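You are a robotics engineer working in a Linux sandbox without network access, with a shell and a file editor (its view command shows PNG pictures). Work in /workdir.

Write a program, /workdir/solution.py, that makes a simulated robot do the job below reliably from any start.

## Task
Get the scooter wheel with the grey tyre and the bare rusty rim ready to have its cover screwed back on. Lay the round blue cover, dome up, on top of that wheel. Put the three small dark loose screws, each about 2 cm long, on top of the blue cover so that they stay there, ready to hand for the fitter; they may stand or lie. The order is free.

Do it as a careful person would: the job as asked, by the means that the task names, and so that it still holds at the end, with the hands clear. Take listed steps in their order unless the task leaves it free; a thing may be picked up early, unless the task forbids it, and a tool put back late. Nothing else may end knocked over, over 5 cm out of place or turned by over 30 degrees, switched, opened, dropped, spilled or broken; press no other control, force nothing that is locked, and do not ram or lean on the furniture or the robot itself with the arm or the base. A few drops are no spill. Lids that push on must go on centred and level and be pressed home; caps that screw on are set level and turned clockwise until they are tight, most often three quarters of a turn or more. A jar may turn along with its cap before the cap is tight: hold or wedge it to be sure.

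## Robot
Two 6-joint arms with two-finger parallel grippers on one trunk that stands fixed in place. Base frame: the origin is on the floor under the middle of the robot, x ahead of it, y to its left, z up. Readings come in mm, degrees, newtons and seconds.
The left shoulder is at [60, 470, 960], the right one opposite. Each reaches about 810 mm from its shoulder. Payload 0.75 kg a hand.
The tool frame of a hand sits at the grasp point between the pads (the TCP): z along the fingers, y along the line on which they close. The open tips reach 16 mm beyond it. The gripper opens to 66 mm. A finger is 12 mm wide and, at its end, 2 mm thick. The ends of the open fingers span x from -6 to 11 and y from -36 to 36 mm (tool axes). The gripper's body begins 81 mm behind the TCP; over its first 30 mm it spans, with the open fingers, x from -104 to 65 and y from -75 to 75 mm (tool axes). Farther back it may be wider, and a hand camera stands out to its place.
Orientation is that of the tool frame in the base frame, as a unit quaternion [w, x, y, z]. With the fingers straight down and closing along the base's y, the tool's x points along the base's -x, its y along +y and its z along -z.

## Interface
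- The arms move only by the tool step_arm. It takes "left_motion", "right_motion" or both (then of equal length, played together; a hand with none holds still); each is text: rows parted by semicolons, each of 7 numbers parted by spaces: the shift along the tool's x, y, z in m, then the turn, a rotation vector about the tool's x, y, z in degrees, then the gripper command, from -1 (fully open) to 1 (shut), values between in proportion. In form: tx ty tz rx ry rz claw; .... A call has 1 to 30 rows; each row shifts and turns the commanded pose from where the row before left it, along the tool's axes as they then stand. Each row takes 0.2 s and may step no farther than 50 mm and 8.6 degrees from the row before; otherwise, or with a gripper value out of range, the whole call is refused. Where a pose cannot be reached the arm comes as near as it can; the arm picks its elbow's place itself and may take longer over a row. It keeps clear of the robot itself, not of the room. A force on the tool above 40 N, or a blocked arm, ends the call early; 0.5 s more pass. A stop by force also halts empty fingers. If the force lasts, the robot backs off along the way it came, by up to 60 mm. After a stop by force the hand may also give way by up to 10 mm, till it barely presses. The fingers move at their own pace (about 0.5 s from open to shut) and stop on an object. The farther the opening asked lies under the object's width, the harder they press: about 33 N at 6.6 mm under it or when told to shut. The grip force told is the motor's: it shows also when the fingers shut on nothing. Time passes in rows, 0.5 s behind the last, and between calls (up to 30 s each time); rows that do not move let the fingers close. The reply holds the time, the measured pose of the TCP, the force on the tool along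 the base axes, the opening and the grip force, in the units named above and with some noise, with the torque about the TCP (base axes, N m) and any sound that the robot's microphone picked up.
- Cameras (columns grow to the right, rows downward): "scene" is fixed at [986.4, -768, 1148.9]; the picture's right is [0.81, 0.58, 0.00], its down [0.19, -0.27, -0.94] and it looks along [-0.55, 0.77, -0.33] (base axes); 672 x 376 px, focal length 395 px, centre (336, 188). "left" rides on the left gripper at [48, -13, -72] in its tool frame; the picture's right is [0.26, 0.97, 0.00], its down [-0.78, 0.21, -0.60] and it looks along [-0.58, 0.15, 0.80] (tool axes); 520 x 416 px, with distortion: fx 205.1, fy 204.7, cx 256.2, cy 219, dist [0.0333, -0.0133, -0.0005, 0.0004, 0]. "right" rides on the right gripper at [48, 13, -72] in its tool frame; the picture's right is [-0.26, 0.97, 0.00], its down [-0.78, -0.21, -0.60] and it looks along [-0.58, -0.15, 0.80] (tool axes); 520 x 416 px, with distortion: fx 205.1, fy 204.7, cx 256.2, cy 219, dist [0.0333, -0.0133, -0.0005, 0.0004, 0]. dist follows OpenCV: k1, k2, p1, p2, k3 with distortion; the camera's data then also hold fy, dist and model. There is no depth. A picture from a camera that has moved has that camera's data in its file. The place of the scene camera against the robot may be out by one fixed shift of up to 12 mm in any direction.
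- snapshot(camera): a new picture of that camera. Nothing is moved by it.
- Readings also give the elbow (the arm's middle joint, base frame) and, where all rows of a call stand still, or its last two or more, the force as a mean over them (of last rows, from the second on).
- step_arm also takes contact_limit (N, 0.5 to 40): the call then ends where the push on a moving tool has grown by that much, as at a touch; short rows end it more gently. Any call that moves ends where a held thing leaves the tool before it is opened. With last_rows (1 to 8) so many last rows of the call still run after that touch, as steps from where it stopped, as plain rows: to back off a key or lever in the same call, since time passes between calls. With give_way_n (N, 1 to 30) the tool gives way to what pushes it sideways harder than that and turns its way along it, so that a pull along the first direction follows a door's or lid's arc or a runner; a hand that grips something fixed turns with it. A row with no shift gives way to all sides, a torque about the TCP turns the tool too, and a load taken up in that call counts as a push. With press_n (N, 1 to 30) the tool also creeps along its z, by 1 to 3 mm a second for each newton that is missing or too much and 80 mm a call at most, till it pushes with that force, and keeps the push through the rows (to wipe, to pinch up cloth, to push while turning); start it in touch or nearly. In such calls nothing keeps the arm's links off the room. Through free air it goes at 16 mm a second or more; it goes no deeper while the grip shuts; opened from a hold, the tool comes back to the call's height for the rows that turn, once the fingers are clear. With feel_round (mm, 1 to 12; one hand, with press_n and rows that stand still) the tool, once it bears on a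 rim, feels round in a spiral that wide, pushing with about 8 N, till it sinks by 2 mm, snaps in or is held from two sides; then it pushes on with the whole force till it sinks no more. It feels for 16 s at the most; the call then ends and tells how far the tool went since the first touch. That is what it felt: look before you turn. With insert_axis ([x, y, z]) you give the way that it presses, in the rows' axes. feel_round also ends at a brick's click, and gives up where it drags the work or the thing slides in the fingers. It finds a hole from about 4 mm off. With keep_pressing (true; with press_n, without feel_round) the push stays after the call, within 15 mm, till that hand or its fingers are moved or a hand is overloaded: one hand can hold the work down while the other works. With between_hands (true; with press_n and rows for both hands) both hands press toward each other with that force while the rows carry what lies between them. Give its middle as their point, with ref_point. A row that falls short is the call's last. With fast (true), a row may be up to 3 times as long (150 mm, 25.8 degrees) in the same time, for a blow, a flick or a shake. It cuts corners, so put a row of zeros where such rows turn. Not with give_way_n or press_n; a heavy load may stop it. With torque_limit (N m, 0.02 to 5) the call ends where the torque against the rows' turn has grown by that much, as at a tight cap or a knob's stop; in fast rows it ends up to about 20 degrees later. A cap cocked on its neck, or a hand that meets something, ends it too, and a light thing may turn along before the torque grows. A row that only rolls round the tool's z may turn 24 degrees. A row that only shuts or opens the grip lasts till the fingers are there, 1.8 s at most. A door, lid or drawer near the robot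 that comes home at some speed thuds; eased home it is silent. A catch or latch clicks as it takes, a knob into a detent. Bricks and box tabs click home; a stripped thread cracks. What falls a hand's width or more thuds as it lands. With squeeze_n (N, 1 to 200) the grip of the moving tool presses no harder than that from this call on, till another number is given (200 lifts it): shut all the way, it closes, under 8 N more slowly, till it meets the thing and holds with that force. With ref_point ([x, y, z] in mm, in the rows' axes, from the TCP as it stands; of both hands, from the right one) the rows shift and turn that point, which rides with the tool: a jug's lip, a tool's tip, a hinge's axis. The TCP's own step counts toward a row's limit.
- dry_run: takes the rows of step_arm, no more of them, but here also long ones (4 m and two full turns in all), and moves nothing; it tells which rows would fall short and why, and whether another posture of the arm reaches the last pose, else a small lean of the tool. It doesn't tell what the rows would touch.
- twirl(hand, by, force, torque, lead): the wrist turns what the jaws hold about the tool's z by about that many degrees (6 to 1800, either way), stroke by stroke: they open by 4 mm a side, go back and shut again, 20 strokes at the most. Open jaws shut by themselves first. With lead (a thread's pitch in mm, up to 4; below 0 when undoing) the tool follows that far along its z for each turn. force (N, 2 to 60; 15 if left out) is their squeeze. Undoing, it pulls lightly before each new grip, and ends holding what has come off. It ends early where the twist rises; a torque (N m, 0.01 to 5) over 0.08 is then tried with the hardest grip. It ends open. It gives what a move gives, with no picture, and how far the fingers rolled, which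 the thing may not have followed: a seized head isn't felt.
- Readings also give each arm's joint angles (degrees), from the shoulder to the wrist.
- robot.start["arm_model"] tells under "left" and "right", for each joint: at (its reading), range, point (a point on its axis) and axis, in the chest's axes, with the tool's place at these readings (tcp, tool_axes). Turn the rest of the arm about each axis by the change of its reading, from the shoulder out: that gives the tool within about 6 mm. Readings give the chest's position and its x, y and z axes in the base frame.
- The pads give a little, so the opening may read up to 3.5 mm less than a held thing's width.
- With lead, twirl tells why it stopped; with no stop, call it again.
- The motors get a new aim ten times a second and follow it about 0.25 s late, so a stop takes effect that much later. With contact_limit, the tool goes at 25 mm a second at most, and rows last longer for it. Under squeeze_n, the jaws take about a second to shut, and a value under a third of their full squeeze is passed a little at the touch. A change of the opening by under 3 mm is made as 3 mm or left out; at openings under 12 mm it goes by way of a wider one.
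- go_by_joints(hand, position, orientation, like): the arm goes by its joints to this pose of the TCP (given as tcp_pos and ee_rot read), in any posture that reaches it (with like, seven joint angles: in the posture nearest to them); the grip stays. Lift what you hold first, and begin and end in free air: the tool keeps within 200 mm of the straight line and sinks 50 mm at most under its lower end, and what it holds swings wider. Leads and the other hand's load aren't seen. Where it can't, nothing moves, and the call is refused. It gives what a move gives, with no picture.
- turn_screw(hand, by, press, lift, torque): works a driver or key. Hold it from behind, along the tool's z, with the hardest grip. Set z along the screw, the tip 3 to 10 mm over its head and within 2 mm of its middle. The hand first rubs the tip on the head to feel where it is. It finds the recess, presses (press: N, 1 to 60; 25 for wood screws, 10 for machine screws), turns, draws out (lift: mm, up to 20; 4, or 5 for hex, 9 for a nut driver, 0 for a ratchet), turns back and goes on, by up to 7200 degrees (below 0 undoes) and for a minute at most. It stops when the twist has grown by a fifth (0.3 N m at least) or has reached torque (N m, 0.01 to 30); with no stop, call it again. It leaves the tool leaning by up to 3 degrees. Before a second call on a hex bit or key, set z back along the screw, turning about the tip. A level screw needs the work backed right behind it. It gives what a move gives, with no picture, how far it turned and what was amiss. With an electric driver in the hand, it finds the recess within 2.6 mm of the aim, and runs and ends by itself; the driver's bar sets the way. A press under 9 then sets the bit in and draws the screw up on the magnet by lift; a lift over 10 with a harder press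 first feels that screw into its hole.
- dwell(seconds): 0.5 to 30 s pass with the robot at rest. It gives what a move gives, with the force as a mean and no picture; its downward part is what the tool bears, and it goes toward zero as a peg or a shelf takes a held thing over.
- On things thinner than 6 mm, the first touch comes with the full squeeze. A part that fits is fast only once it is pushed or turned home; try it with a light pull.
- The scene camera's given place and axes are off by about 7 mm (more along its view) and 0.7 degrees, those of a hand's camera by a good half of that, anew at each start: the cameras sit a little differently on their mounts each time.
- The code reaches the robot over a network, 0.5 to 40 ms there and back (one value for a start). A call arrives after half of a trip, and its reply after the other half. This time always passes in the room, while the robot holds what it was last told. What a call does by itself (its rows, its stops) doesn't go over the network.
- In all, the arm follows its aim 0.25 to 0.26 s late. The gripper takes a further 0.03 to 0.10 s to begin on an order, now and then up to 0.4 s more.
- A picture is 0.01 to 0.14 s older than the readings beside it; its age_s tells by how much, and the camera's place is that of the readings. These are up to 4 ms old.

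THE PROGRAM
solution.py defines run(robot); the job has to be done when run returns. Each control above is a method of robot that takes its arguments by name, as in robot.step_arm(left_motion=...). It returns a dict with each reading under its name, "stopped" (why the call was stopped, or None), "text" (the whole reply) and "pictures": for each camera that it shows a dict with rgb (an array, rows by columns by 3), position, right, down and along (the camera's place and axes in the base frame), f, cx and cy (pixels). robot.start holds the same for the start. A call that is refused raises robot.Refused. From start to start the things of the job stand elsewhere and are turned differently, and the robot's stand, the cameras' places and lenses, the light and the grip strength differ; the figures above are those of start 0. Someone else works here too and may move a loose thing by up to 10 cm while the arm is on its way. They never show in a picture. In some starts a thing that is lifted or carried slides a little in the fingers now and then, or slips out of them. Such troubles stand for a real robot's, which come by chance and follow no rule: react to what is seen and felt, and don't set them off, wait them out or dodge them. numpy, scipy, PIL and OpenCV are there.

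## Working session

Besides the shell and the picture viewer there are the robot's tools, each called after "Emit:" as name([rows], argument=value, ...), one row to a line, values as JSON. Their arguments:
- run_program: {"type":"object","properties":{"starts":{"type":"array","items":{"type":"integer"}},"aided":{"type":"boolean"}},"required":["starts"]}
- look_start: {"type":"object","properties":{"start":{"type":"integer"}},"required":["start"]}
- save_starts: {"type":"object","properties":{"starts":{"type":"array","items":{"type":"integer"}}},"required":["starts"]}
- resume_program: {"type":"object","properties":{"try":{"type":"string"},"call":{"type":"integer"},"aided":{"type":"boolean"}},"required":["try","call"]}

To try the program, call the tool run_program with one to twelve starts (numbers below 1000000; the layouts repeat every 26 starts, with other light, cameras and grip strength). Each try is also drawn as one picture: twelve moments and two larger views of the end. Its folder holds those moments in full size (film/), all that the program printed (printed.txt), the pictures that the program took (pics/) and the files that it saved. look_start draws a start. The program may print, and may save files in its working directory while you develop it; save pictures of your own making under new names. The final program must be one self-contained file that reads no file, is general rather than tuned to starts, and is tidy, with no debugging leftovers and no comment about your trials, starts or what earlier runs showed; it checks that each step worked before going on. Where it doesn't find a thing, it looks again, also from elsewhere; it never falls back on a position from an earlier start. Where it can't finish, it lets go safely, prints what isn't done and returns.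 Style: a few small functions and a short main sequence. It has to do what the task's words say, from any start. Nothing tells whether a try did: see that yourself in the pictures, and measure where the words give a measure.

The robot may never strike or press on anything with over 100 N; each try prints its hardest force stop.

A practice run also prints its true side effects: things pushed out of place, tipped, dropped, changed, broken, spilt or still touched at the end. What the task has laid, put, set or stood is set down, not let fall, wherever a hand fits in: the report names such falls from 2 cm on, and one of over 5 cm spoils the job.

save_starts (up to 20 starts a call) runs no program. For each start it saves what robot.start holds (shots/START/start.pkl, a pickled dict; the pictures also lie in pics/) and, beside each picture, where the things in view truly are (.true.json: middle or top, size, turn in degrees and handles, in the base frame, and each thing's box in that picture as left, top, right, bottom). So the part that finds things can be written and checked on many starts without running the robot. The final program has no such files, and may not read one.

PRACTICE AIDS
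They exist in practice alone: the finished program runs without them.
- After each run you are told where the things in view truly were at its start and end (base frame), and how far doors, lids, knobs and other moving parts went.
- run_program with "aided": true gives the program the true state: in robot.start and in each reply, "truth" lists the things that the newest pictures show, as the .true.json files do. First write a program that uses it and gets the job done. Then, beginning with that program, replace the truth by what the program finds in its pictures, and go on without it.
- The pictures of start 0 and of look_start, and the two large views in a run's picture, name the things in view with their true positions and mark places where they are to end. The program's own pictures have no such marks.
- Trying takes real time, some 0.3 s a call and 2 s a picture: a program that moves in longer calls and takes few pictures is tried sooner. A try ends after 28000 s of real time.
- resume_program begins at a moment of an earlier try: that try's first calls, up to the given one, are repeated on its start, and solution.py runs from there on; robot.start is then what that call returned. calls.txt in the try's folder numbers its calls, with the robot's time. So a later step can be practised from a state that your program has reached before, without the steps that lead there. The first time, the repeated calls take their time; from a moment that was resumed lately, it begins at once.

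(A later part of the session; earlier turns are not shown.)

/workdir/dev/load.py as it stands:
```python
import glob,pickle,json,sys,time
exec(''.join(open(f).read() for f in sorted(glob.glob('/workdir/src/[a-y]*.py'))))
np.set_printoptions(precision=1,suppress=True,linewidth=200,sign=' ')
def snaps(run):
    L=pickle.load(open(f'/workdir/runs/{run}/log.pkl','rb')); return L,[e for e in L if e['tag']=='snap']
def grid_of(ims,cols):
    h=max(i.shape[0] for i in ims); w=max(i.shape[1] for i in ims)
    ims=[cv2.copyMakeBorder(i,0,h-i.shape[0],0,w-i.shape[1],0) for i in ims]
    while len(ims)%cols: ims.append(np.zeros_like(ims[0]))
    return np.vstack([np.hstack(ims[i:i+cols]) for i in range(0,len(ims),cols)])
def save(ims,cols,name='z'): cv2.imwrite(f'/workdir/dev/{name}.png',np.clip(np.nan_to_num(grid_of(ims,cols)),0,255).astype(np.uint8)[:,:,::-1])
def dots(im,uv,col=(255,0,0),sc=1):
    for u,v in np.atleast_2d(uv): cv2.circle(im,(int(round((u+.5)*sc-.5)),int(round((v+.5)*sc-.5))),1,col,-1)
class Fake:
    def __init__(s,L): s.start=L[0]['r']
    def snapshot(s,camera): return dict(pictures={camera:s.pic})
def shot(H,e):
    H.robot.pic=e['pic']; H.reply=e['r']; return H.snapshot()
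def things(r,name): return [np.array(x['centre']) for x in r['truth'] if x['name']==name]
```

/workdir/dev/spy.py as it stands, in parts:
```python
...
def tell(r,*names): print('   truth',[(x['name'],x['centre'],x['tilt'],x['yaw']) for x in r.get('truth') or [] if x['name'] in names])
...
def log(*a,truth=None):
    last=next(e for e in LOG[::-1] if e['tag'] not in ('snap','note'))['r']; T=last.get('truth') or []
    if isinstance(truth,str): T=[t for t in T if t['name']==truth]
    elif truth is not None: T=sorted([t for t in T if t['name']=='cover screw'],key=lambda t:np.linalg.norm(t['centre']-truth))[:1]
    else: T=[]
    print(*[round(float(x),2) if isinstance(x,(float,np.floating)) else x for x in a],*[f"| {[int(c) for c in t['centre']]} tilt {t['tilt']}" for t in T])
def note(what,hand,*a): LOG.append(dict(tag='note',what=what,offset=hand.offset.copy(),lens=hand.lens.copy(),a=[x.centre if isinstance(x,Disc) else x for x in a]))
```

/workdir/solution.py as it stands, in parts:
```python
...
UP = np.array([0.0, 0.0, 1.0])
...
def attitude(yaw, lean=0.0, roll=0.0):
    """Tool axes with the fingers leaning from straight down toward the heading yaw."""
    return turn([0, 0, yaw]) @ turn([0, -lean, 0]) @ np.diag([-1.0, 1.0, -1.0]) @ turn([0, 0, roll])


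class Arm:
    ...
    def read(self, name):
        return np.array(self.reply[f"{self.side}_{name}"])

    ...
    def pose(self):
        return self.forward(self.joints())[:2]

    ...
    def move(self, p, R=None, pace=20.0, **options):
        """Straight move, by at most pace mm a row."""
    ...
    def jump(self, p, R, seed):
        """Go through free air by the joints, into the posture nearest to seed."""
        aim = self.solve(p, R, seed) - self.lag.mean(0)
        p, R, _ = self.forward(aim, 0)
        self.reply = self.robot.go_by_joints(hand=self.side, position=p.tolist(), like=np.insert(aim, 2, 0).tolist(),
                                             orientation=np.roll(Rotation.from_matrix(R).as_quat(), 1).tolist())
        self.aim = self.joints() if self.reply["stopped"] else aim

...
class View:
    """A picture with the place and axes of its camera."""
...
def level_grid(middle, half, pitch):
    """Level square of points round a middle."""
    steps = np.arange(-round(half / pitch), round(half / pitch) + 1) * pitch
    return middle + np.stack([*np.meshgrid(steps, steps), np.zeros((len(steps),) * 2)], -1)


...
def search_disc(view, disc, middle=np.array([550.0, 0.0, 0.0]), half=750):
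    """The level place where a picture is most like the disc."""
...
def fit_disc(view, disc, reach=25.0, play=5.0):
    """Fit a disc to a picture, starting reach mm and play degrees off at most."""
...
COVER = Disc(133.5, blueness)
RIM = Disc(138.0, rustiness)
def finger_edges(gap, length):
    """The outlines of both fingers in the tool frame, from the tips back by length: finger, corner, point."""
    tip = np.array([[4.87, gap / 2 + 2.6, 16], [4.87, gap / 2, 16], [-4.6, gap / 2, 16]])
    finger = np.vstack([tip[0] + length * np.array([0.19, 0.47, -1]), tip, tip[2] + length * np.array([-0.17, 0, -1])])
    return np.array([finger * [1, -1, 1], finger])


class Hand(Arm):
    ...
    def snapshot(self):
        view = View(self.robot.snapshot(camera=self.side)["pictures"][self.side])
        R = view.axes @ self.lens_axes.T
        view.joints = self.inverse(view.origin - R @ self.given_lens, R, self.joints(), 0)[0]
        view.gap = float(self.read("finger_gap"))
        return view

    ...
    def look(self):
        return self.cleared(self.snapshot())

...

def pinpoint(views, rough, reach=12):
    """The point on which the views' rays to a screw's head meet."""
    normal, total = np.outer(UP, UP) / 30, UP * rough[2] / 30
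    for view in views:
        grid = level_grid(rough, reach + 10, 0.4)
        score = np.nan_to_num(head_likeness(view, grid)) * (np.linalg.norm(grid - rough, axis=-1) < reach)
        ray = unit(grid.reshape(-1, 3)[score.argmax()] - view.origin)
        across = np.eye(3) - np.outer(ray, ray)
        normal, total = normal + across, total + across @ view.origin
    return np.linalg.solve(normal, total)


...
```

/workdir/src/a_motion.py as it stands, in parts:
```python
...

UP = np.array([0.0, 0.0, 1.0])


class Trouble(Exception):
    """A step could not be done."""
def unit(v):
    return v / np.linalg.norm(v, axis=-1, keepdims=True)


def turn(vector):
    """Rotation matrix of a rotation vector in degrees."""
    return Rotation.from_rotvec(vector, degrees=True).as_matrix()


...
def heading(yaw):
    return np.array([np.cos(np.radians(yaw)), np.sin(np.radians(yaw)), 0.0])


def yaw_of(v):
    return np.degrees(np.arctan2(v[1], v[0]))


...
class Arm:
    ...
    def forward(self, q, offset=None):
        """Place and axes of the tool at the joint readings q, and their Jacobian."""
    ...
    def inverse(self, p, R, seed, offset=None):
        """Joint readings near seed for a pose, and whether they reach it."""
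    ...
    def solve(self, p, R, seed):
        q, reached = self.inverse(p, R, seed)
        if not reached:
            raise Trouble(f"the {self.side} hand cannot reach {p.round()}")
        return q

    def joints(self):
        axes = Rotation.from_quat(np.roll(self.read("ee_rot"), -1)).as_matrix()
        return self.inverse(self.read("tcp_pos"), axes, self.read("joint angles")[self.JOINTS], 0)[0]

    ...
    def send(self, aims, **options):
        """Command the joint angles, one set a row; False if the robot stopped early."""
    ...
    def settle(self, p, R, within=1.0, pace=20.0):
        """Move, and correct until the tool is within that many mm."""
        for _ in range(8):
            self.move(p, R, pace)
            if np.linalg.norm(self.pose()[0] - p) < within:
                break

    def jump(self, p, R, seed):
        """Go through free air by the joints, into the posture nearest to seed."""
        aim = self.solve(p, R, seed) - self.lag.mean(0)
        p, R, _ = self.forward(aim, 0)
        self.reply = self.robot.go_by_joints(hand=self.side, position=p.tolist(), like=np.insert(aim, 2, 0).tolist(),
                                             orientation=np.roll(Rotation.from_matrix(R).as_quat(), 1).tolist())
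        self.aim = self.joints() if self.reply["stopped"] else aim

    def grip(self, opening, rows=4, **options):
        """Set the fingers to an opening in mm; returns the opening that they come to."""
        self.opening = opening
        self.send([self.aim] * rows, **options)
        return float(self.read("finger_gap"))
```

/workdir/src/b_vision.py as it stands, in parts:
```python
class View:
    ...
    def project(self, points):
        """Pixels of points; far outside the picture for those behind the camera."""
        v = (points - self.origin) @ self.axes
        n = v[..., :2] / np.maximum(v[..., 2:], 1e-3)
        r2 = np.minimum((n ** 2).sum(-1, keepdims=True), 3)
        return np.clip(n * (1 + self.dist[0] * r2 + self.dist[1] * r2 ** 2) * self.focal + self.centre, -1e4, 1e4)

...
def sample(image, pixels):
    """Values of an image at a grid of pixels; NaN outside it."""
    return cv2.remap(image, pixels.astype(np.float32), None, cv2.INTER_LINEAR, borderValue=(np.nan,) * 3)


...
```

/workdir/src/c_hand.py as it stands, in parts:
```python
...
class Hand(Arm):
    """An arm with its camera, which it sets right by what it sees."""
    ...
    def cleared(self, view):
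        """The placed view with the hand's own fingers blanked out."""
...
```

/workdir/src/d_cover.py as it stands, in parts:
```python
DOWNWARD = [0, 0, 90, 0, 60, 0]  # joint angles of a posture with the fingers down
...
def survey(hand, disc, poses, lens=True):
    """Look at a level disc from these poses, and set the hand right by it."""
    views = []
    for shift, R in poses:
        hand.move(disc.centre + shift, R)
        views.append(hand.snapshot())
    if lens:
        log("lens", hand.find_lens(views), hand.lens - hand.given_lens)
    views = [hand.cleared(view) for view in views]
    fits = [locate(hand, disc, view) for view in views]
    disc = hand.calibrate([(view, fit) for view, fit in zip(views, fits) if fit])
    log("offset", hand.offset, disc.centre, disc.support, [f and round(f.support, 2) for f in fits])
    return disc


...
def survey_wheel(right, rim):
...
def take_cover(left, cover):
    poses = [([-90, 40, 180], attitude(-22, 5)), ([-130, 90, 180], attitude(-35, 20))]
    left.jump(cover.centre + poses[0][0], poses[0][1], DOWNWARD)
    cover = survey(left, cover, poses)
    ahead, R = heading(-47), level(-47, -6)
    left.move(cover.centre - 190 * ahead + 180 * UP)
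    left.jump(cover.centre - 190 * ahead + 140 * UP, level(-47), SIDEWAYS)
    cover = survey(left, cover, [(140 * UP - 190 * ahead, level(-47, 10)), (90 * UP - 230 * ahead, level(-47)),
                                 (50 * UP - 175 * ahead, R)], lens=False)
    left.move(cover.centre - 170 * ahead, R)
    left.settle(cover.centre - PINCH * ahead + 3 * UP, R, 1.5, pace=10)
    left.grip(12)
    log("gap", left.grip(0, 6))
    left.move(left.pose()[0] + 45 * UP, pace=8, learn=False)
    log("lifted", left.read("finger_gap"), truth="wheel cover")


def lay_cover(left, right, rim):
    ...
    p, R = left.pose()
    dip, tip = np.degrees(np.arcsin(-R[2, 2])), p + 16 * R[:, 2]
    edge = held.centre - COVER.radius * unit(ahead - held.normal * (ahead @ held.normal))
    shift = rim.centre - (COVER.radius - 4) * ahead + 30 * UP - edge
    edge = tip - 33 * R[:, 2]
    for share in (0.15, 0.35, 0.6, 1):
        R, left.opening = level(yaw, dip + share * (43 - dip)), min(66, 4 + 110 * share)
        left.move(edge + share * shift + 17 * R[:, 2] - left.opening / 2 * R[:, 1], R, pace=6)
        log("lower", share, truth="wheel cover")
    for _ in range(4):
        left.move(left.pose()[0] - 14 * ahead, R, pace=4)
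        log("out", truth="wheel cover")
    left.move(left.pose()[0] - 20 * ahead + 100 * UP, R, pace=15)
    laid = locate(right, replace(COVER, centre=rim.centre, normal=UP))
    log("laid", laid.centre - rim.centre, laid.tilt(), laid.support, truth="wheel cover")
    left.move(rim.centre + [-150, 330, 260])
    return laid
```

Emit:
run_program(starts=[0], aided=true)

```text
start 0: the program crashed; ended at 77 s after 52 calls; force stops 0; side effects: none; picture: runs/008_start0/film.png
truly, at the start (base frame, mm): wheel cover middle [600.0, 240.0, 901.0], turned -90.0 degrees; scooter wheel middle [570.0, -70.0, 767.0], turned -90.0 degrees; cover screw middle [518.0, -319.0, 730.0], turned 62.0 degrees; cover screw middle [485.0, -344.0, 730.0], turned 30.0 degrees; cover screw middle [678.0, -394.0, 730.0], turned -140.0 degrees; old engine middle [786.0, 744.0, 852.0], turned -90.0 degrees; spark plug middle [741.0, 551.0, 926.0], turned -90.0 degrees
truly, at the end (base frame, mm): wheel cover middle [569.0, -67.0, 817.0], turned -73.0 degrees; scooter wheel middle [570.0, -70.0, 767.0], turned -90.0 degrees; cover screw middle [518.0, -319.0, 730.0], turned 62.0 degrees; cover screw middle [485.0, -344.0, 730.0], turned 30.0 degrees; cover screw middle [678.0, -394.0, 730.0], turned -140.0 degrees; grease tin middle [600.0, 240.0, 809.0], turned -90.0 degrees; screwdriver middle [824.0, 65.0, 865.0], turned 6.0 degrees
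lens 0.57 [-3.3 -0.7 -4.4]
offset [ 0.  -0.1  1.5 -1.4  0.6 -1.6] [564.7 -77.5 804.1] 0.73 [np.float64(0.88), np.float64(0.73), np.float64(0.92)]
lens 0.61 [-7.1 -2.4 -1.4]
offset [-0.   0.7 -1.5 -2.9  3.3  4.4] [599.7 253.  896.6] 0.78 [np.float64(0.78), np.float64(0.83)]
offset [ 0.  -0.2  1.6 -1.2  3.4  1.3] [591.5 254.5 884.1] 0.53 [np.float64(0.73), np.float64(0.77), np.float64(0.52)]
gap 4.4
lifted 5.5 | [598, 238, 922] tilt 6
carried 5.5 0.72 | [569, -92, 913] tilt 5
held [ 1.5 -0.4 -1.7] 16.9 5.3 | [582, -78, 878] tilt 17
held [-0.9 -0.1 -1. ] 18.3 5.3 | [580, -77, 861] tilt 18
lower 0.15 | [581, -78, 859] tilt 20
lower 0.35 | [577, -76, 848] tilt 15
lower 0.6 | [575, -73, 842] tilt 12
lower 1 | [574, -70, 830] tilt 7
out | [571, -68, 826] tilt 6
out | [570, -67, 824] tilt 5
out | [569, -67, 817] tilt 0
out | [569, -67, 817] tilt 0
laid [ 2.3  3.9 -4.2] 0.28 0.94 | [569, -67, 817] tilt 0
Traceback (most recent call last):
  File "solution.py", line 577, in run
    try: (globals().get('experiment') or _run)(Spy(robot))
         ~~~~~~~~~~~~~~~~~~~~~~~~~~~~~~~~~~~~~^^^^^^^^^^^^
  File "solution.py", line 524, in experiment
    rim=survey_wheel(right,rim); take_cover(left,cover); laid=lay_cover(left,right,rim)
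                                                              ~~~~~~~~~^^^^^^^^^^^^^^^^
  File "solution.py", line 455, in lay_cover
    left.move(rim.centre + [-150, 330, 260])
    ~~~~~~~~~^^^^^^^^^^^^^^^^^^^^^^^^^^^^^^^
  File "solution.py", line 135, in move
    return self.follow([(here + s * (p - here), axes @ turn(s * swing)) for s in shares], **options)
           ~~~~~~~~~~~^^^^^^^^^^^^^^^^^^^^^^^^^^^^^^^^^^^^^^^^^^^^^^^^^^^^^^^^^^^^^^^^^^^^^^^^^^^^^^
  File "solution.py", line 115, in follow
    q = self.solve(p, R, q)
  File "solution.py", line 87, in solve
    raise Trouble(f"the {self.side} hand cannot reach {p.round()}")
<run_path>.Trouble: the left hand cannot reach [ 415.  246. 1061.]
```

```bash
cd /workdir; python3 - <<'E'
s=open('src/d_cover.py').read()
s=s.replace("left.move(left.pose()[0] - 20 * ahead + 100 * UP, R, pace=15)","left.move(left.pose()[0] + 160 * UP, R)")
s=s.replace("left.move(rim.centre + [-150, 330, 260])","left.jump(left.shoulder + [300, 0, 120], attitude(0), DOWNWARD)")
s=s.replace("[f and round(f.support, 2) for f in fits]","[f and int(f.support * 100) for f in fits]")
s=s.replace('''        log("lower", share, truth="wheel cover")\n''','').replace('''        log("out", truth="wheel cover")\n''','')
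open('src/d_cover.py','w').write(s)
E
cat src/[a-y]*.py dev/e5.py dev/spy.py > solution.py
```

```text
(no output)
```

Emit:
run_program(starts=[0], aided=true)

```text
start 0: the program ran to its end; ended at 255 s after 206 calls; force stops 0; side effects: none; picture: runs/009_start0/film.png
truly, at the start (base frame, mm): wheel cover middle [600.0, 240.0, 901.0], turned -90.0 degrees; scooter wheel middle [570.0, -70.0, 767.0], turned -90.0 degrees; cover screw middle [518.0, -319.0, 730.0], turned 62.0 degrees; cover screw middle [485.0, -344.0, 730.0], turned 30.0 degrees; cover screw middle [678.0, -394.0, 730.0], turned -140.0 degrees; old engine middle [786.0, 744.0, 852.0], turned -90.0 degrees; spark plug middle [741.0, 551.0, 926.0], turned -90.0 degrees
truly, at the end (base frame, mm): wheel cover middle [568.0, -67.0, 817.0], turned -72.0 degrees; scooter wheel middle [570.0, -70.0, 767.0], turned -90.0 degrees; cover screw middle [592.0, -99.0, 836.0], turned 72.0 degrees; cover screw middle [544.0, -39.0, 830.0], turned 125.0 degrees; cover screw middle [536.0, -102.0, 828.0], turned 174.0 degrees; screwdriver middle [824.0, 65.0, 865.0], turned 6.0 degrees; hammer middle [885.0, -177.0, 861.0], turned -93.0 degrees; spark plug middle [741.0, 551.0, 926.0], turned -90.0 degrees; grease tin middle [600.0, 240.0, 809.0], turned -90.0 degrees
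truly, parts that move: wheel axle turns from 0 (shut) to 360 (open) degrees: 0 at the start, 0 to 0 on the way, 0 at the end
carried 5.5 0.73 | [570, -93, 916] tilt 5
held [ 2.   0.6 -1.1] 17.7 5.5 | [583, -77, 878] tilt 18
held [0.7 0.6 0.9] 17.8 5.5 | [582, -77, 863] tilt 18
laid [ 2.4  3.7 -4.1] 0.36 0.94 | [568, -67, 817] tilt 0
lean 20 [array([ 485., -344.,  730.]), array([ 518., -319.,  730.]), array([ 678., -394.,  730.])]
yaw 16 head [-3.1  2.6 -1.3] [array([-0.4, -0.4,  0. ]), array([0.8, 0.4, 0. ]), array([-0., -0.,  0.])]
   at [-0.3 -0.5  0.4]
   gap 10.4 [2.6 0.6 0.8] | [487, -343, 731] tilt 1
   up 10.4 | [487, -343, 760] tilt 1
   down 5 [1.4 0.3 9.1] [ 1.4 -0.3  3.3] | [550, -42, 849] tilt 1
   down 3 [1.8 0.9 9. ] [8.8 6.7 4.8] | [550, -41, 849] tilt 2
   down 1.5 [1.6 0.9 8.6] [-6.2 -6.2  3.9] | [550, -41, 848] tilt 2
   down 0 [1.1 0.6 5.4] [9.3 8.1 5. ] | [550, -41, 845] tilt 2
   down -1.5 [1.  0.6 5.1] [-3.1 -4.2  3. ] | [550, -41, 845] tilt 2
   down -3 [1.4 1.  4.9] [2.5 2.3 4.6] | [550, -41, 845] tilt 2
   open 16.3 24.3 [0.8 1.7 4.3] | [544, -39, 830] tilt 74
   left | [544, -39, 830] tilt 74
yaw 28 head [-2.6  2.4 -0.8] [array([-0.4, -0. , -0. ]), array([0.4, 0.4, 0. ]), array([-0.4, -0.4,  0. ])]
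   at [-0.  -0.3  0.3]
   gap 10.4 [-0.6 -0.3 -0.9] | [517, -319, 730] tilt 0
   up 10.4 | [517, -320, 760] tilt 0
   down 5 [-2.3  0.3  0.7] [-12.1  -9.3   1.8] | [589, -100, 838] tilt 1
   down 3 [-1.9  0.7  0.8] [-5.8 -4.2  3.7] | [589, -99, 838] tilt 1
   down 1.5 [-2.1  0.5 -1.1] [-15.7  -9.7   2.4] | [589, -99, 837] tilt 1
   down 0 [-1.2  1.2 -0.8] [-2.3 -0.7  4.4] | [590, -99, 837] tilt 1
   down -1.5 [-0.6  1.5 -1.8] [-0.5  0.4  5.7] | [591, -98, 836] tilt 0
   down -3 [-0.2  1.7 -1.9] [7.8 4.3 7.4] | [591, -98, 836] tilt 0
   open 15.6 24.5 [-1.7  1.  -7.3] | [592, -99, 836] tilt 8
   left | [592, -99, 836] tilt 8
yaw 6 head [-3.6  0.1 -4.3] [array([ 2.4,  1.6, -0. ]), array([-5.2, -3.2, -0. ]), array([-7.2, -0. , -0. ])]
   at [ 0.3 -0.3 -2.4]
   gap 8.9 [ 0.8 -0.1 -0.2] | [679, -396, 730] tilt 1
   up 8.9 | [679, -395, 760] tilt 1
   down 5 [-0.5  1.3  3.5] [-8.9 -6.5  2.2] | [541, -92, 843] tilt 0
   down 3 [-0.3  1.6  2.8] [-10.9 -10.3   2. ] | [542, -92, 842] tilt 0
   down 1.5 [-0.  2.  1.] [-11.7  -9.    2.7] | [542, -91, 840] tilt 0
   down 0 [ 0.1  1.9 -0. ] [-12.   -8.9   2.2] | [542, -91, 839] tilt 0
   down -1.5 [ 0.5  2.5 -1.4] [-9.7 -8.7  3.5] | [542, -91, 838] tilt 0
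   down -3 [ 0.4  2.7 -3.5] [-13.7 -10.1   2.8] | [542, -91, 836] tilt 0
   open 15.8 23.8 [ 1.   3.6 -3.3] | [536, -102, 828] tilt 84
   left | [536, -102, 828] tilt 84
```

```bash
cd /workdir; python3 - <<'E'
exec(open('/workdir/dev/load.py').read())
L,S=snaps('009_start0'); n=len(S); print(n)
b=n-34
ims=[cv2.resize(S[i]['pic']['rgb'][:260,130:420],None,fx=1.4,fy=1.4,interpolation=cv2.INTER_CUBIC) for k in (0,2) for i in np.array([0,2,3,4,5,6,7,9,10,11])+b+11*k if i<n]
save(ims,5)
E
grep -n "" runs/009_start0/calls.txt | sed -n '60,66p'
```

```text
57
60:60 90.2 s snapshot
61:61 91.9 s step_arm
62:62 92.0 s snapshot
63:63 93.7 s step_arm
64:64 93.8 s snapshot
65:65 95.5 s step_arm
66:66 95.5 s snapshot
```

View /workdir/dev/z.png

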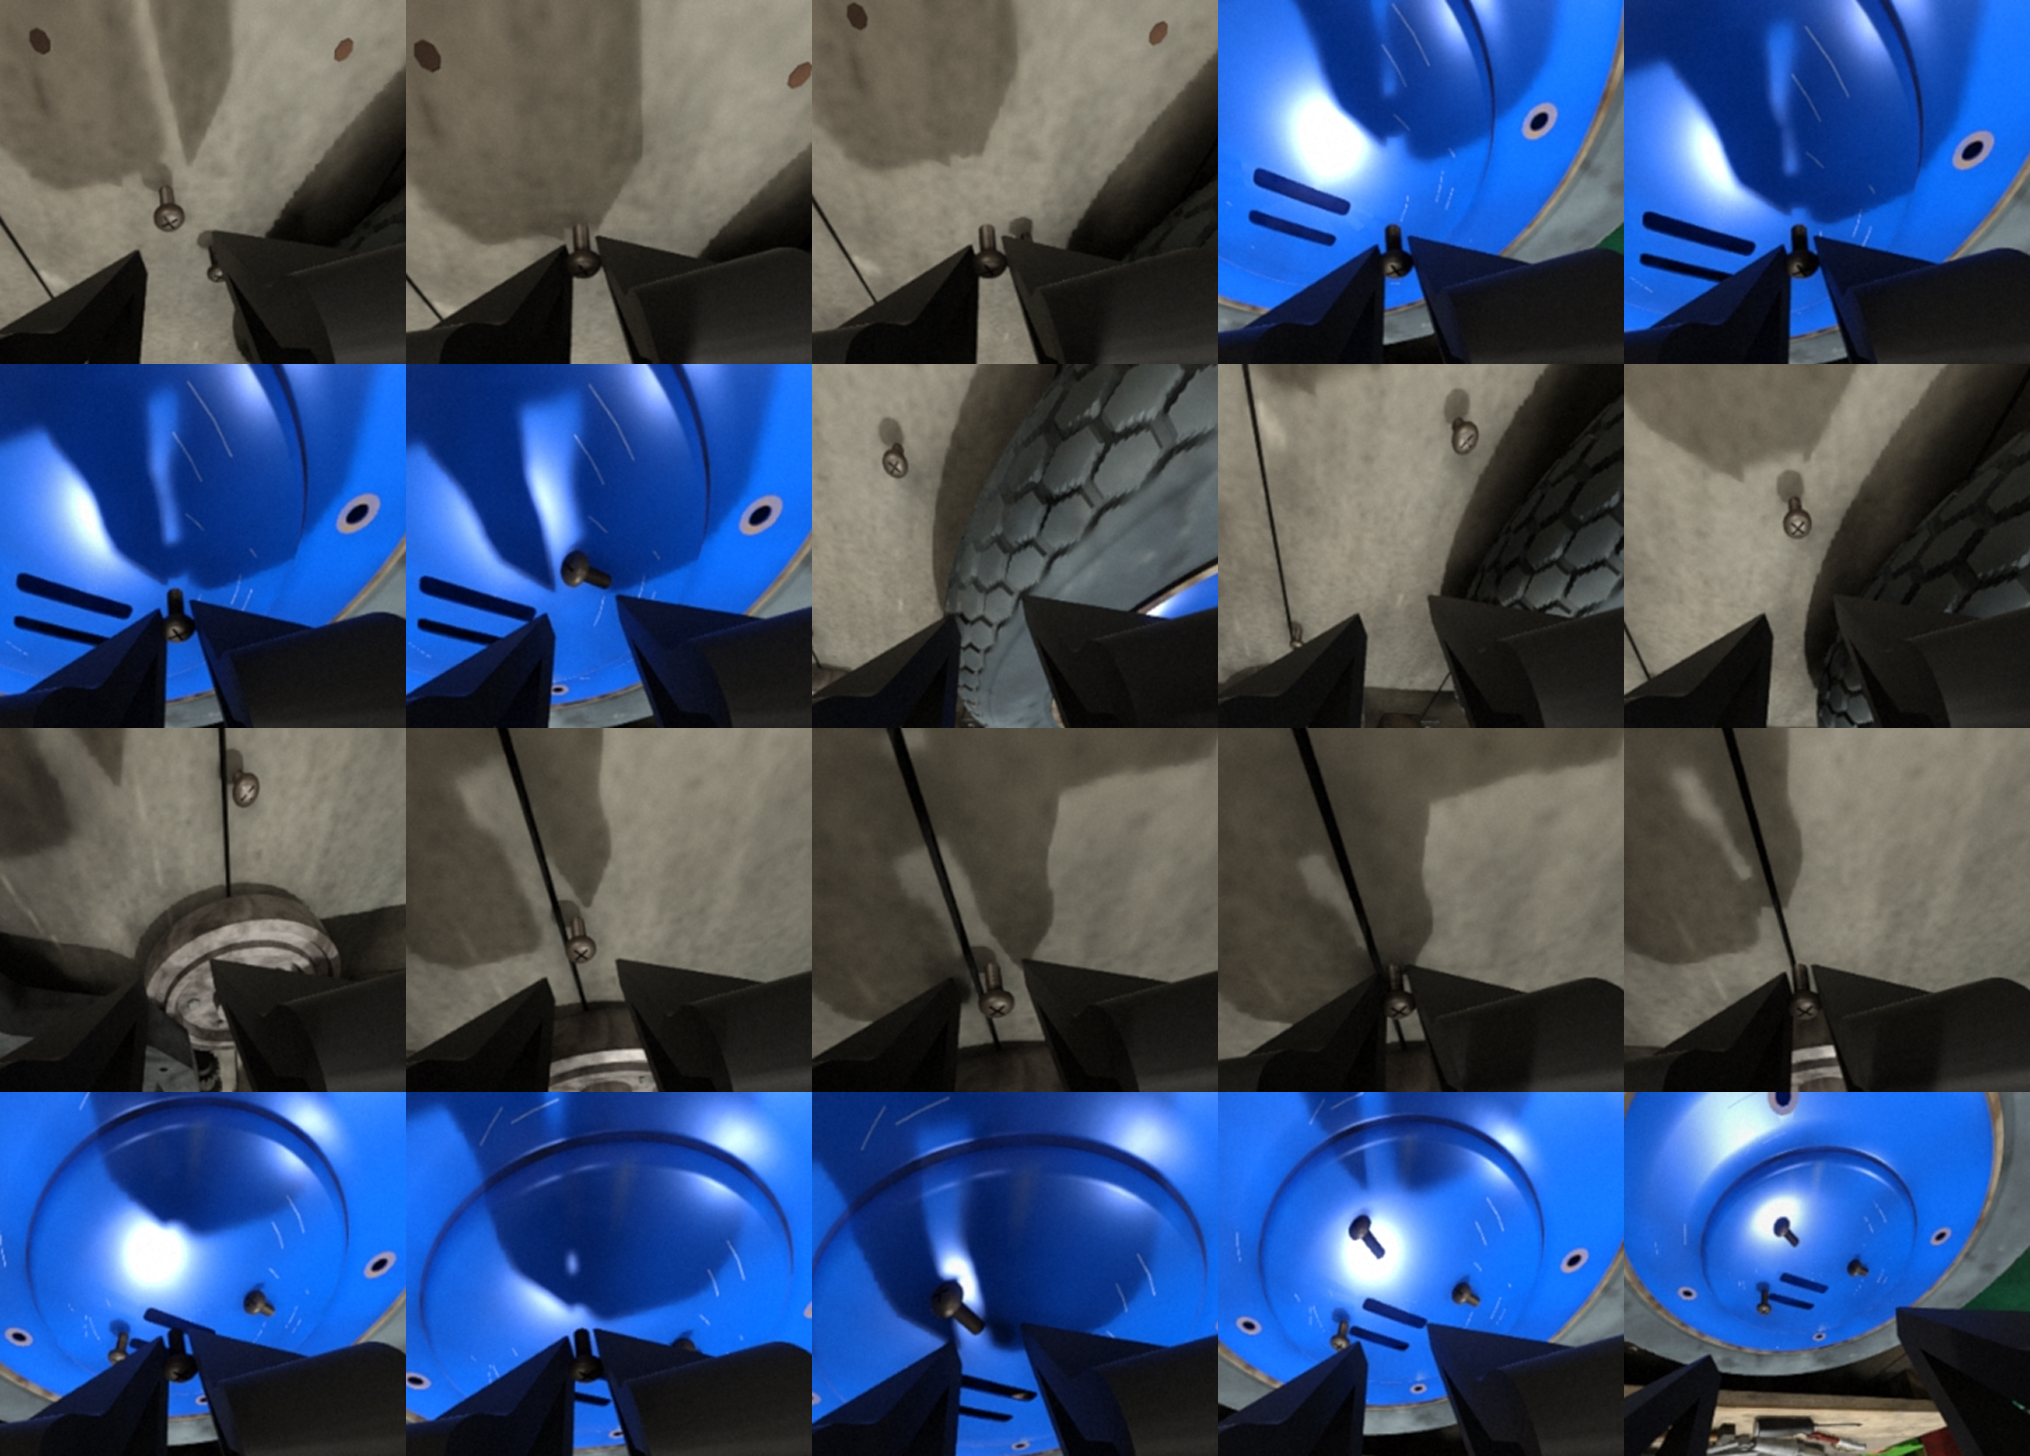

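```bash
cd /workdir; cat > dev/m.py <<'E'
PAR=dict(R=6.0,H=2.6,r=3.0,L=17.0,c=0.15,w=1.0,blur=0.7)
def shading(view): return cv2.GaussianBlur(np.log(view.rgb.mean(-1)+8),(0,0),PAR['blur'])
def likeness(view, heads, axis, grey=None, show=False):
    P=PAR
    grey=shading(view) if grey is None else grey
    sight=unit(heads-view.origin)[:,None]; side=unit(np.cross(sight,axis)+1e-9); along=np.cross(side,sight)
    cos=np.abs(sight@axis)[...,None]; sin=np.sqrt(1-cos**2); depth=np.hypot(P['R']*cos,P['H']*sin)
    a=np.radians(np.arange(0,360,20)+10)[:,None]; t=np.repeat(np.linspace(5,P['L']-1,5),2)[:,None]; s=np.tile([1,-1],5)[:,None]
    pts=np.concatenate([P['R']*np.sin(a)*side+depth*np.cos(a)*along, t*axis+s*P['r']*side, P['L']*axis+P['r']*cos*along],1)+heads[:,None]
    nrm=np.concatenate([unit(depth*np.sin(a)*side+P['R']*np.cos(a)*along), s*side, along],1)
    covered=(np.cos(a)>0.85)&(P['L']*sin+P['r']*cos>depth)
    w=np.concatenate([~covered, t*sin>depth, 2*(P['L']*sin+P['r']*cos>depth+1)],1)[...,0]
    width=P['w']*(0.4+np.linalg.norm(heads-view.origin,axis=1)/300)[:,None,None]
    out,ins=(sample(grey,view.project(pts+k*width*nrm)) for k in (1.3,-0.7))
    if show: return pts[0][w[0]>0]
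    f=np.tanh((out-ins)/P['c']); seen=w*np.isfinite(f)
    return np.where(seen.sum(1)>0.7*w.sum(1),(seen*np.nan_to_num(f)).sum(1)/(seen.sum(1)+1e-9),np.nan)
def cube(c,half,step):
    return c+np.stack(np.meshgrid(*[np.arange(-h,h+1e-6,step) for h in half]),-1).reshape(-1,3)
E
cat > dev/t12.py <<'E'
exec(open('/workdir/dev/load.py').read()); exec(open('dev/m.py').read())
L,S=snaps('009_start0'); N=[e for e in L if e['tag']=='note'][0]; H=Hand(Fake(L),'right'); H.lens=N['lens']; H.offset=N['offset']
W=things(L[0]['r'],'scooter wheel')[0]; shift=N['a'][0]-W-[0,0,41]; T=sorted(things(L[0]['r'],'cover screw'),key=lambda s:s[0]); ims=[]
for k in range(3):
    V=[H.cleared(shot(H,S[20+12*k+i])) for i in range(5)]; G=cube(T[k]+shift+[0,0,7],(8,8,6),.7); t=time.time()
    sc=np.array([likeness(v,G,-UP) for v in V]); tot=np.nan_to_num(sc[:3]).mean(0); h=G[tot.argmax()]; print(k,h-T[k]-shift,sc[:,tot.argmax()].round(2).tolist(),time.time()-t)
    for v in V:
        g=cube(h,(5,5,0),.25); s=np.nan_to_num(likeness(v,g,-UP)); b=g[s.argmax()]; print('   ',b-h,s.max().round(2))
        uv=v.project(b); im=cv2.resize(np.nan_to_num(v.rgb).astype(np.uint8),None,fx=4,fy=4,interpolation=cv2.INTER_CUBIC); dots(im,v.project(likeness(v,b[None],-UP,show=True)),sc=4)
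        im=cv2.copyMakeBorder(im,200,200,200,200,0); u,w=(uv*4).astype(int)+200; ims.append(im[w-170:w+90,u-130:u+130])
save(ims,5)
E
python3 dev/t12.py
```

```text
0 [-3.1  2.5  6.6] [1.0, 0.97, 0.99, 0.96, 0.91] 0.3223550319671631
    [-0.2 -0.2  0. ] 1.0
    [ 0.8  0.5  0. ] 1.0
    [-0.2  0.2  0. ] 0.99
    [ 0.2 -0.2  0. ] 0.97
    [-0.5 -0.5  0. ] 0.96
1 [-2.4  2.5  5.9] [1.0, 0.97, 0.98, 0.97, 0.88] 0.31099557876586914
    [ 0.  -0.2  0. ] 1.0
    [ 0.5  0.5  0. ] 0.99
    [-0.2 -0.2  0. ] 0.99
    [-0.5 -0.2  0. ] 0.98
    [-0.8  0.   0. ] 0.97
2 [-1.   1.8  3.8] [0.82, 0.94, 0.69, 0.68, 0.65] 0.30608558654785156
    [-0.5  0.5  0. ] 0.84
    [ 1.   0.2  0. ] 0.97
    [ 0.   0.2  0. ] 0.73
    [-1.2 -0.2  0. ] 0.77
    [-1.2 -0.2  0. ] 0.81
```

View /workdir/dev/z.png

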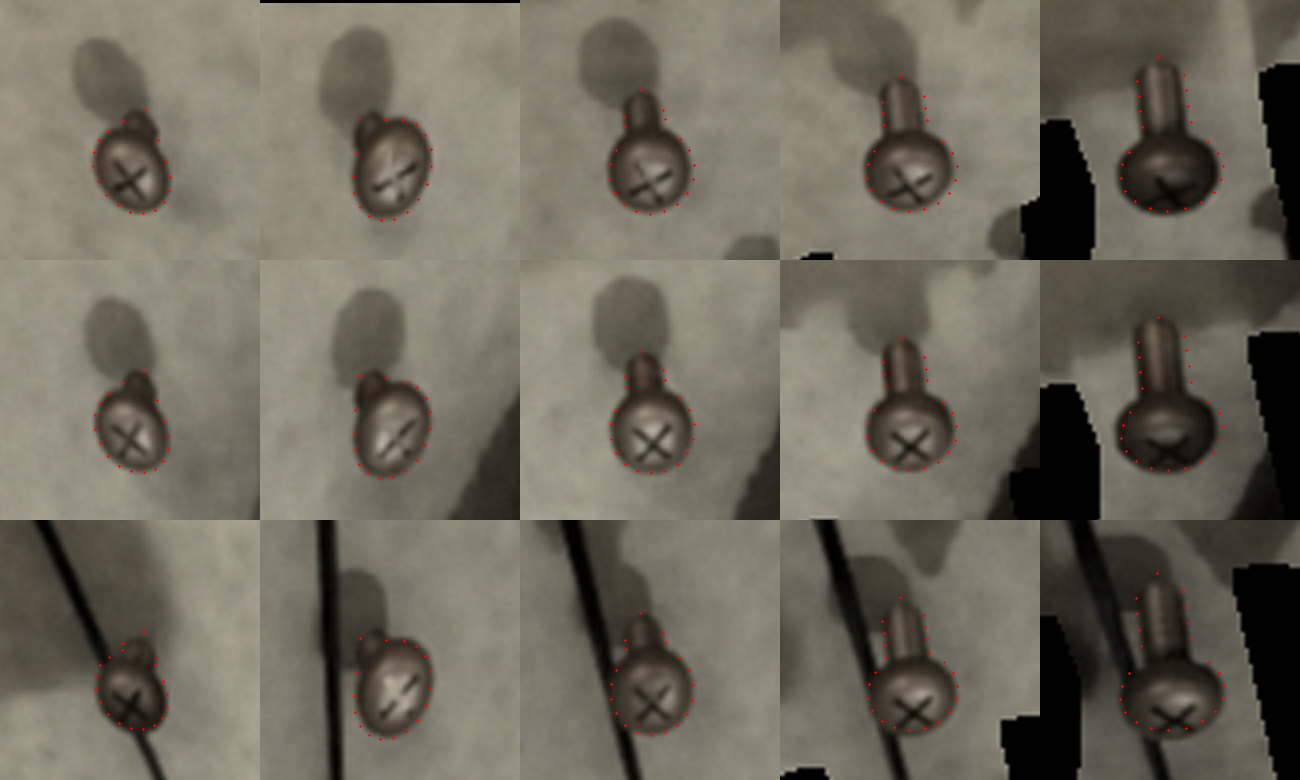

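```bash
cd /workdir; cat > src/e_screws.py <<'E'


WHEEL_HEIGHT = 88.0  # of the rim over the bench
DOME_HEIGHT = 18.0  # of the laid cover's top over the rim
# The ways in which a screw can rest: the height of its head, and the direction from head to tip.
STANDING = [(17.0, -UP)]
LYING = [(6.0, unit(heading(yaw) - 0.2 * UP)) for yaw in range(0, 360, 15)]


@dataclass
class Screw:
    head: np.ndarray
    height: float
    axis: np.ndarray
    likeness: float


def screw_outline(origin, heads, axis):
    """Outlines of screws as seen from origin: points, outward normals, and which of the points show."""
    sight = unit(heads - origin)[:, None]
    side = unit(np.cross(sight, axis) + 1e-9)
    along, cos = np.cross(side, sight), np.abs(sight @ axis)[..., None]
    sin = np.sqrt(1.000001 - cos ** 2)
    depth, length = np.hypot(6 * cos, 2.6 * sin), 17 * sin + 2.7 * cos
    angle, place = np.radians(np.arange(10, 360, 20))[:, None], np.repeat(np.linspace(5, 16, 5), 2)[:, None]
    edge, x, y = np.tile([1, -1], 5)[:, None] * side, np.sin(angle) * side, np.cos(angle) * along
    points = np.concatenate([6 * x + depth * y, place * axis + 2.7 * edge, 17 * axis + 2.7 * cos * along], 1)
    shown = np.concatenate([(np.cos(angle) < 0.85) | (length < depth), place * sin > depth, length > depth + 1], 1)
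    return heads[:, None] + points, np.concatenate([unit(depth * x + 6 * y), edge, along], 1), shown[..., 0]


def screw_likeness(view, heads, axis):
    """How much of a dark screw's outline shows for each place of its head; NaN where the view doesn't tell."""
    grey = cv2.GaussianBlur(np.log(view.rgb.mean(-1) + 8), (0, 0), 0.7)
    places, likeness = heads.reshape(-1, 3), np.full(heads.shape[:-1], np.nan)
    distance = np.linalg.norm(places - view.origin, axis=1)
    in_view = np.flatnonzero(np.isfinite(sample(grey, view.project(heads.reshape(len(heads), -1, 3)))).ravel() & (distance < 320))
    for first in range(0, len(in_view), 5000):
        some = in_view[first:first + 5000]
        points, normals, shown = screw_outline(view.origin, places[some], axis)
        normals *= 0.4 + distance[some, None, None] / 300
        outside, inside = (sample(grey, view.project(points + k * normals)) for k in (1.3, -0.7))
        edges = np.tanh((outside - inside) / 0.15)
        seen = shown & np.isfinite(edges)
        mean = np.where(seen, edges, 0).sum(1) / np.maximum(seen.sum(1), 1)
        likeness.flat[some] = np.where(seen.sum(1) > 0.7 * shown.sum(1), mean, np.nan)
    return likeness


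def find_screws(views, floor, half, postures):
    """Likely screws on a level square round the point floor, the likeliest first."""
    grid, maps = level_grid(floor, half, 1.5), []
    for height, axis in postures:
        each = np.array([screw_likeness(view, grid + height * UP, axis) for view in views], np.float32)
        total = sum(cv2.dilate(np.nan_to_num(one), np.ones((3, 3))) * np.isfinite(one) for one in each)
        maps.append(total / np.maximum(np.isfinite(each).sum(0) + 0.3, 2))
    best, screws = cv2.blur(np.max(maps, 0), (2, 2)), []
    while best.max() > 0.4 and len(screws) < 12:
        at = np.unravel_index(best.argmax(), best.shape)
        height, axis = postures[np.argmax([one[at] for one in maps])]
        screws.append(Screw(grid[at] + height * UP, height, axis, best[at]))
        best[np.linalg.norm(grid - grid[at], axis=-1) < 15] = 0
    return screws


def pinpoint(views, screw, reach):
    """The screw where it best fits close views, up to reach (x, y, z) from where it was thought to be."""
    for box, pitch, swing in ((np.array(reach), 1.0, 12), (np.minimum(reach, 1.2), 0.3, 5)):
        heads = screw.head + np.stack(np.meshgrid(*[np.arange(-half, half + 0.01, pitch) for half in box]), -1)
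        fits = []
        for axis in [turn(k * swing * UP) @ screw.axis for k in ((0, -1, 1) if screw.height < 10 else (0,))]:
            likeness = np.mean([np.nan_to_num(screw_likeness(view, heads, axis), nan=0.3) for view in views], 0)
            fits.append(Screw(heads.reshape(-1, 3)[likeness.argmax()], screw.height, axis, likeness.max()))
        screw = max(fits, key=lambda fit: fit.likeness)
    return screw


def clearance(p, R, rim, others):
    """Room between the half-open gripper and the tyre, the robot's own beam and other screws."""
    fingers = [finger_edges(26, length)[:, [0, 4]].reshape(-1, 3) for length in (0, 8, 16, 30, 50, 75)]
    body = [[x, y, z] for x in (-104, -20, 65) for y in (-75, -38, 0, 38, 75) for z in (-81, -111)]
    points = p + np.vstack([*fingers, body]) @ R.T
    off = points - (rim.centre - 41 * UP)
    tyre = np.hypot(np.linalg.norm(off[:, :2], axis=1) - 170, np.maximum(off[:, 2], 0)) - 49
    screws = [np.linalg.norm(points - other.head, axis=1).min() - 8 for other in others]
    return min(tyre.min(), points[:, 0].min() - 215, *screws)


def choose_grasp(right, screw, spot, rim, others):
    """The hand's heading and lean that reach both the screw and its spot on the cover, with the most room."""
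    natural, options = yaw_of(screw.head - right.shoulder), []
    for lean in range(20, 45, 4):
        if not right.reaches(spot + 90 * UP, attitude(yaw_of(spot - right.shoulder), lean - 3)):
            continue
        for yaw in natural + np.arange(-90, 91, 10):
            R = attitude(yaw, lean)
            room = min(clearance(screw.head - 8 * R[:, 2], R, rim, others), 15)
            options.append((room - abs(yaw - natural) / 15 - lean / 8 - 40 * abs(R[:, 1] @ screw.axis), yaw, lean))
    for _, yaw, lean in sorted(options, reverse=True):
        if all(right.reaches(screw.head + up * UP + 25 * heading(natural), attitude(yaw, lean)) for up in (0, 140)):
            return yaw, lean
    raise Trouble("a screw is out of reach")


def pick_screw(right, screw, yaw, lean, rim):
    """Take a screw by its head; returns where it bears on the ground, in the tool frame, or None if it isn't had."""
    R, travel = attitude(yaw, lean), (rim.centre[2] + 80) * UP
    right.opening, views = 26, []
    right.move(screw.head * [1, 1, 0] + travel, R)
    for shift in (40 * R[:, 1] + 100 * UP, -40 * R[:, 1] + 100 * UP, 55 * UP):
        right.move(screw.head + shift - 10 * heading(yaw), R)
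        views.append(right.look())
    rough = screw
    screw = pinpoint(views, screw, (9, 9, 6))
    log("  pinpoint", screw.head - rough.head, screw.likeness, truth=screw.head)
    if screw.likeness < 0.55:
        return None
    grasp = (8 if screw.height > 10 else 10.5) * R[:, 2]
    right.settle(screw.head - grasp + 25 * UP, R, 2, pace=10)
    rough = screw
    screw = pinpoint([right.look()], screw, (4, 4, 0))
    if screw.likeness < 0.4:
        return None
    right.settle(screw.head - grasp + 6 * UP, R, 1.2, pace=6)
    right.sink(screw.head - grasp, R)
    right.look()
    foot = (screw.head - screw.height * UP - right.pose()[0]) @ R
    log("  grip", screw.head - rough.head, screw.likeness, right.pose()[0] - screw.head + grasp, right.grip(0, 6), truth=screw.head)
    right.move(right.pose()[0] + 25 * UP, R, pace=6)
    right.move(right.pose()[0] * [1, 1, 0] + travel, R)
    return foot if 3 < right.read("finger_gap") < 16 else None


def set_screw(right, foot, spot, lean):
    """Lower the held screw until the cover bears it, and let go."""
    yaw = yaw_of(spot - right.shoulder)
    R = attitude(yaw, lean)
    goal = spot - R @ foot
    right.move(goal + 45 * UP, R)
    right.settle(goal + 12 * UP, R, 1.5, pace=8)
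    if right.read("finger_gap") < 3:
        return
    right.look()
    depth = right.touch_down(goal, R)
    log("  down", depth, right.pose()[0] - goal, right.read("finger_gap"), truth=spot)
    right.grip(13.5, 3)
    right.grip(20, 3)
    log("  open", right.pose()[0] - goal, truth=spot)
    right.move(right.pose()[0] + 25 * UP, R, pace=5)
    right.move(right.pose()[0] + 30 * UP, R)
    right.look()
    log("  left", truth=spot)


def sweep(right, rim, y):
    """Views from above of a strip of the bench beside the wheel."""
    views, right.opening = [], 66
    for x in np.linspace(-170, 160, 7):
        p = rim.centre + [x, y, 50]
        lean = next((lean for lean in range(0, 40, 5) if right.reaches(p + [15, 0, 0], attitude(10, lean))), None)
        if lean is not None:
            if not views:
                right.move(p + 40 * UP, attitude(10, lean))
            right.move(p, attitude(10, lean))
            views.append(right.look())
    return views
E
python3 - <<'E'
s=open('src/a_motion.py').read()
s=s.replace('''    def joints(self):''','''    def reaches(self, p, R):
        return self.inverse(p, R, DOWNWARD)[1]

    def joints(self):''')
s=s.replace('''    def jump(self''','''    def nudge(self, shift, rows):
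        """Shift the command itself evenly, so that joints which are under way go on without a jerk."""
        p, R, _ = self.forward(self.aim)
        step = self.solve(p + shift, R, self.aim) - self.aim
        self.send([self.aim + step * min(1, k / rows) for k in range(1, rows + 2)])

    def sink(self, p, R):
        """Come down the last few mm to p, without turning back."""
        self.move(p + UP, R, pace=2, learn=False)
        for _ in range(4):
            if self.pose()[0][2] < p[2] + 1:
                break
            self.nudge(np.clip(p - self.pose()[0], -3, 3) * [0.5, 0.5, 1], 2)

    def touch_down(self, p, R):
        """Sink toward p and on until something holds the tool up; then take the load off again."""
        self.move(p + 5 * UP, R, pace=2, learn=False)
        free, lag = self.pose()[0], self.joints() - self.aim
        for depth in range(4, 29, 4):
            self.nudge(-4 * UP, 3)
            if self.pose()[0][2] > free[2] - depth + 4.5 and self.pose()[0][2] < p[2] + 6:
                break
        self.send([(self.aim + self.joints() - lag) / 2, self.joints() - lag])
        return depth

    def jump(self''')
s=s.replace("UP = np.array([0.0, 0.0, 1.0])\n","""UP = np.array([0.0, 0.0, 1.0])
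DOWNWARD = [0, 0, 90, 0, 60, 0]  # joint angles of a posture with the fingers down
SIDEWAYS = [0, 20, 130, -50, -60, 90]  # and of one with the fingers level, one over the other
""")
open('src/a_motion.py','w').write(s)
s=open('src/d_cover.py').read()
s="\n\n"+s[s.index("PINCH ="):]
open('src/d_cover.py','w').write(s)
E
cat > dev/e6.py <<'E'
def experiment(robot):
    left, right = Hand(robot,'left'), Hand(robot,'right')
    scene=View(robot.start['pictures']['scene'])
    cover, rim = (fit_disc(scene, search_disc(scene,d)) for d in (COVER,RIM))
    rim=survey_wheel(right,rim); take_cover(left,cover); laid=lay_cover(left,right,rim)
    inspect=right.pose()
    W=things(robot.start,'scooter wheel')[0]; shift=rim.centre-W-[0,0,41]
    note('sweep',right,rim); views=sweep(right,rim,-340); note('swept',right,rim)
    floor=rim.centre+[0,-340,-WHEEL_HEIGHT]
    found=find_screws(views,floor,260,STANDING); robot.snapshot(camera='scene'); right.grip(66,1)
    T=things(robot.last,'cover screw')
    print('found',[(round(float(s.likeness),2),int(min(np.linalg.norm(s.head-shift-t-[0,0,7]) for t in T))) for s in found[:6]])
    yaw=yaw_of(rim.centre-right.shoulder); pat=int(abs(robot.start['right_tcp_pos'][2]*10))%3
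    cy=[t['yaw'] for t in robot.last['truth'] if t['name']=='wheel cover'][0]+90
    spots=[[11*heading(cy),-11*heading(cy)+30*heading(cy+90),-11*heading(cy)-30*heading(cy+90)],[25*heading(yaw),0*UP,-25*heading(yaw)],[19*heading(yaw+a) for a in (60,-60,180)]][pat]
    found=sorted(found[:3],key=lambda s:s.head[0]); print('pattern',pat)
    for k,s in enumerate(found):
        spot=laid.centre*[1,1,0]+spots[k]+UP*(rim.centre[2]+DOME_HEIGHT)
        gy,lean=choose_grasp(right,s,spot,rim,found[k+1:]); print('screw',k,round(gy),lean)
        note('pick',right,s.head); foot=pick_screw(right,s,gy,lean,rim)
        if foot is not None and k==2:
            right.move(s.head+[0,0,25]); right.grip(40); right.move(s.head+[0,0,150])
            note('sweep',right,rim); views=sweep(right,rim,-340); note('swept',right,rim)
            f=find_screws(views,floor,260,STANDING+LYING); robot.snapshot(camera='scene'); right.grip(66,1); T=things(robot.last,'cover screw')
            print('found',[(round(float(s.likeness),2),s.height,int(min(np.linalg.norm(s.head-shift-t) for t in T))) for s in f[:4]])
            s=f[0]; gy,lean=choose_grasp(right,s,spot,rim,[]); print('screw',k,round(gy),lean,round(yaw_of(s.axis)))
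            note('pick',right,s.head); foot=pick_screw(right,s,gy,lean,rim)
        if foot is not None: set_screw(right,foot,spot,lean)
    right.opening=66; right.move(*inspect); note('inspect',right,rim); right.look()
E
cat src/[a-y]*.py dev/e6.py dev/spy.py > solution.py; sed -i 's/^    log("lens"/    0 and log("lens"/' solution.py
```

```text
(no output)
```

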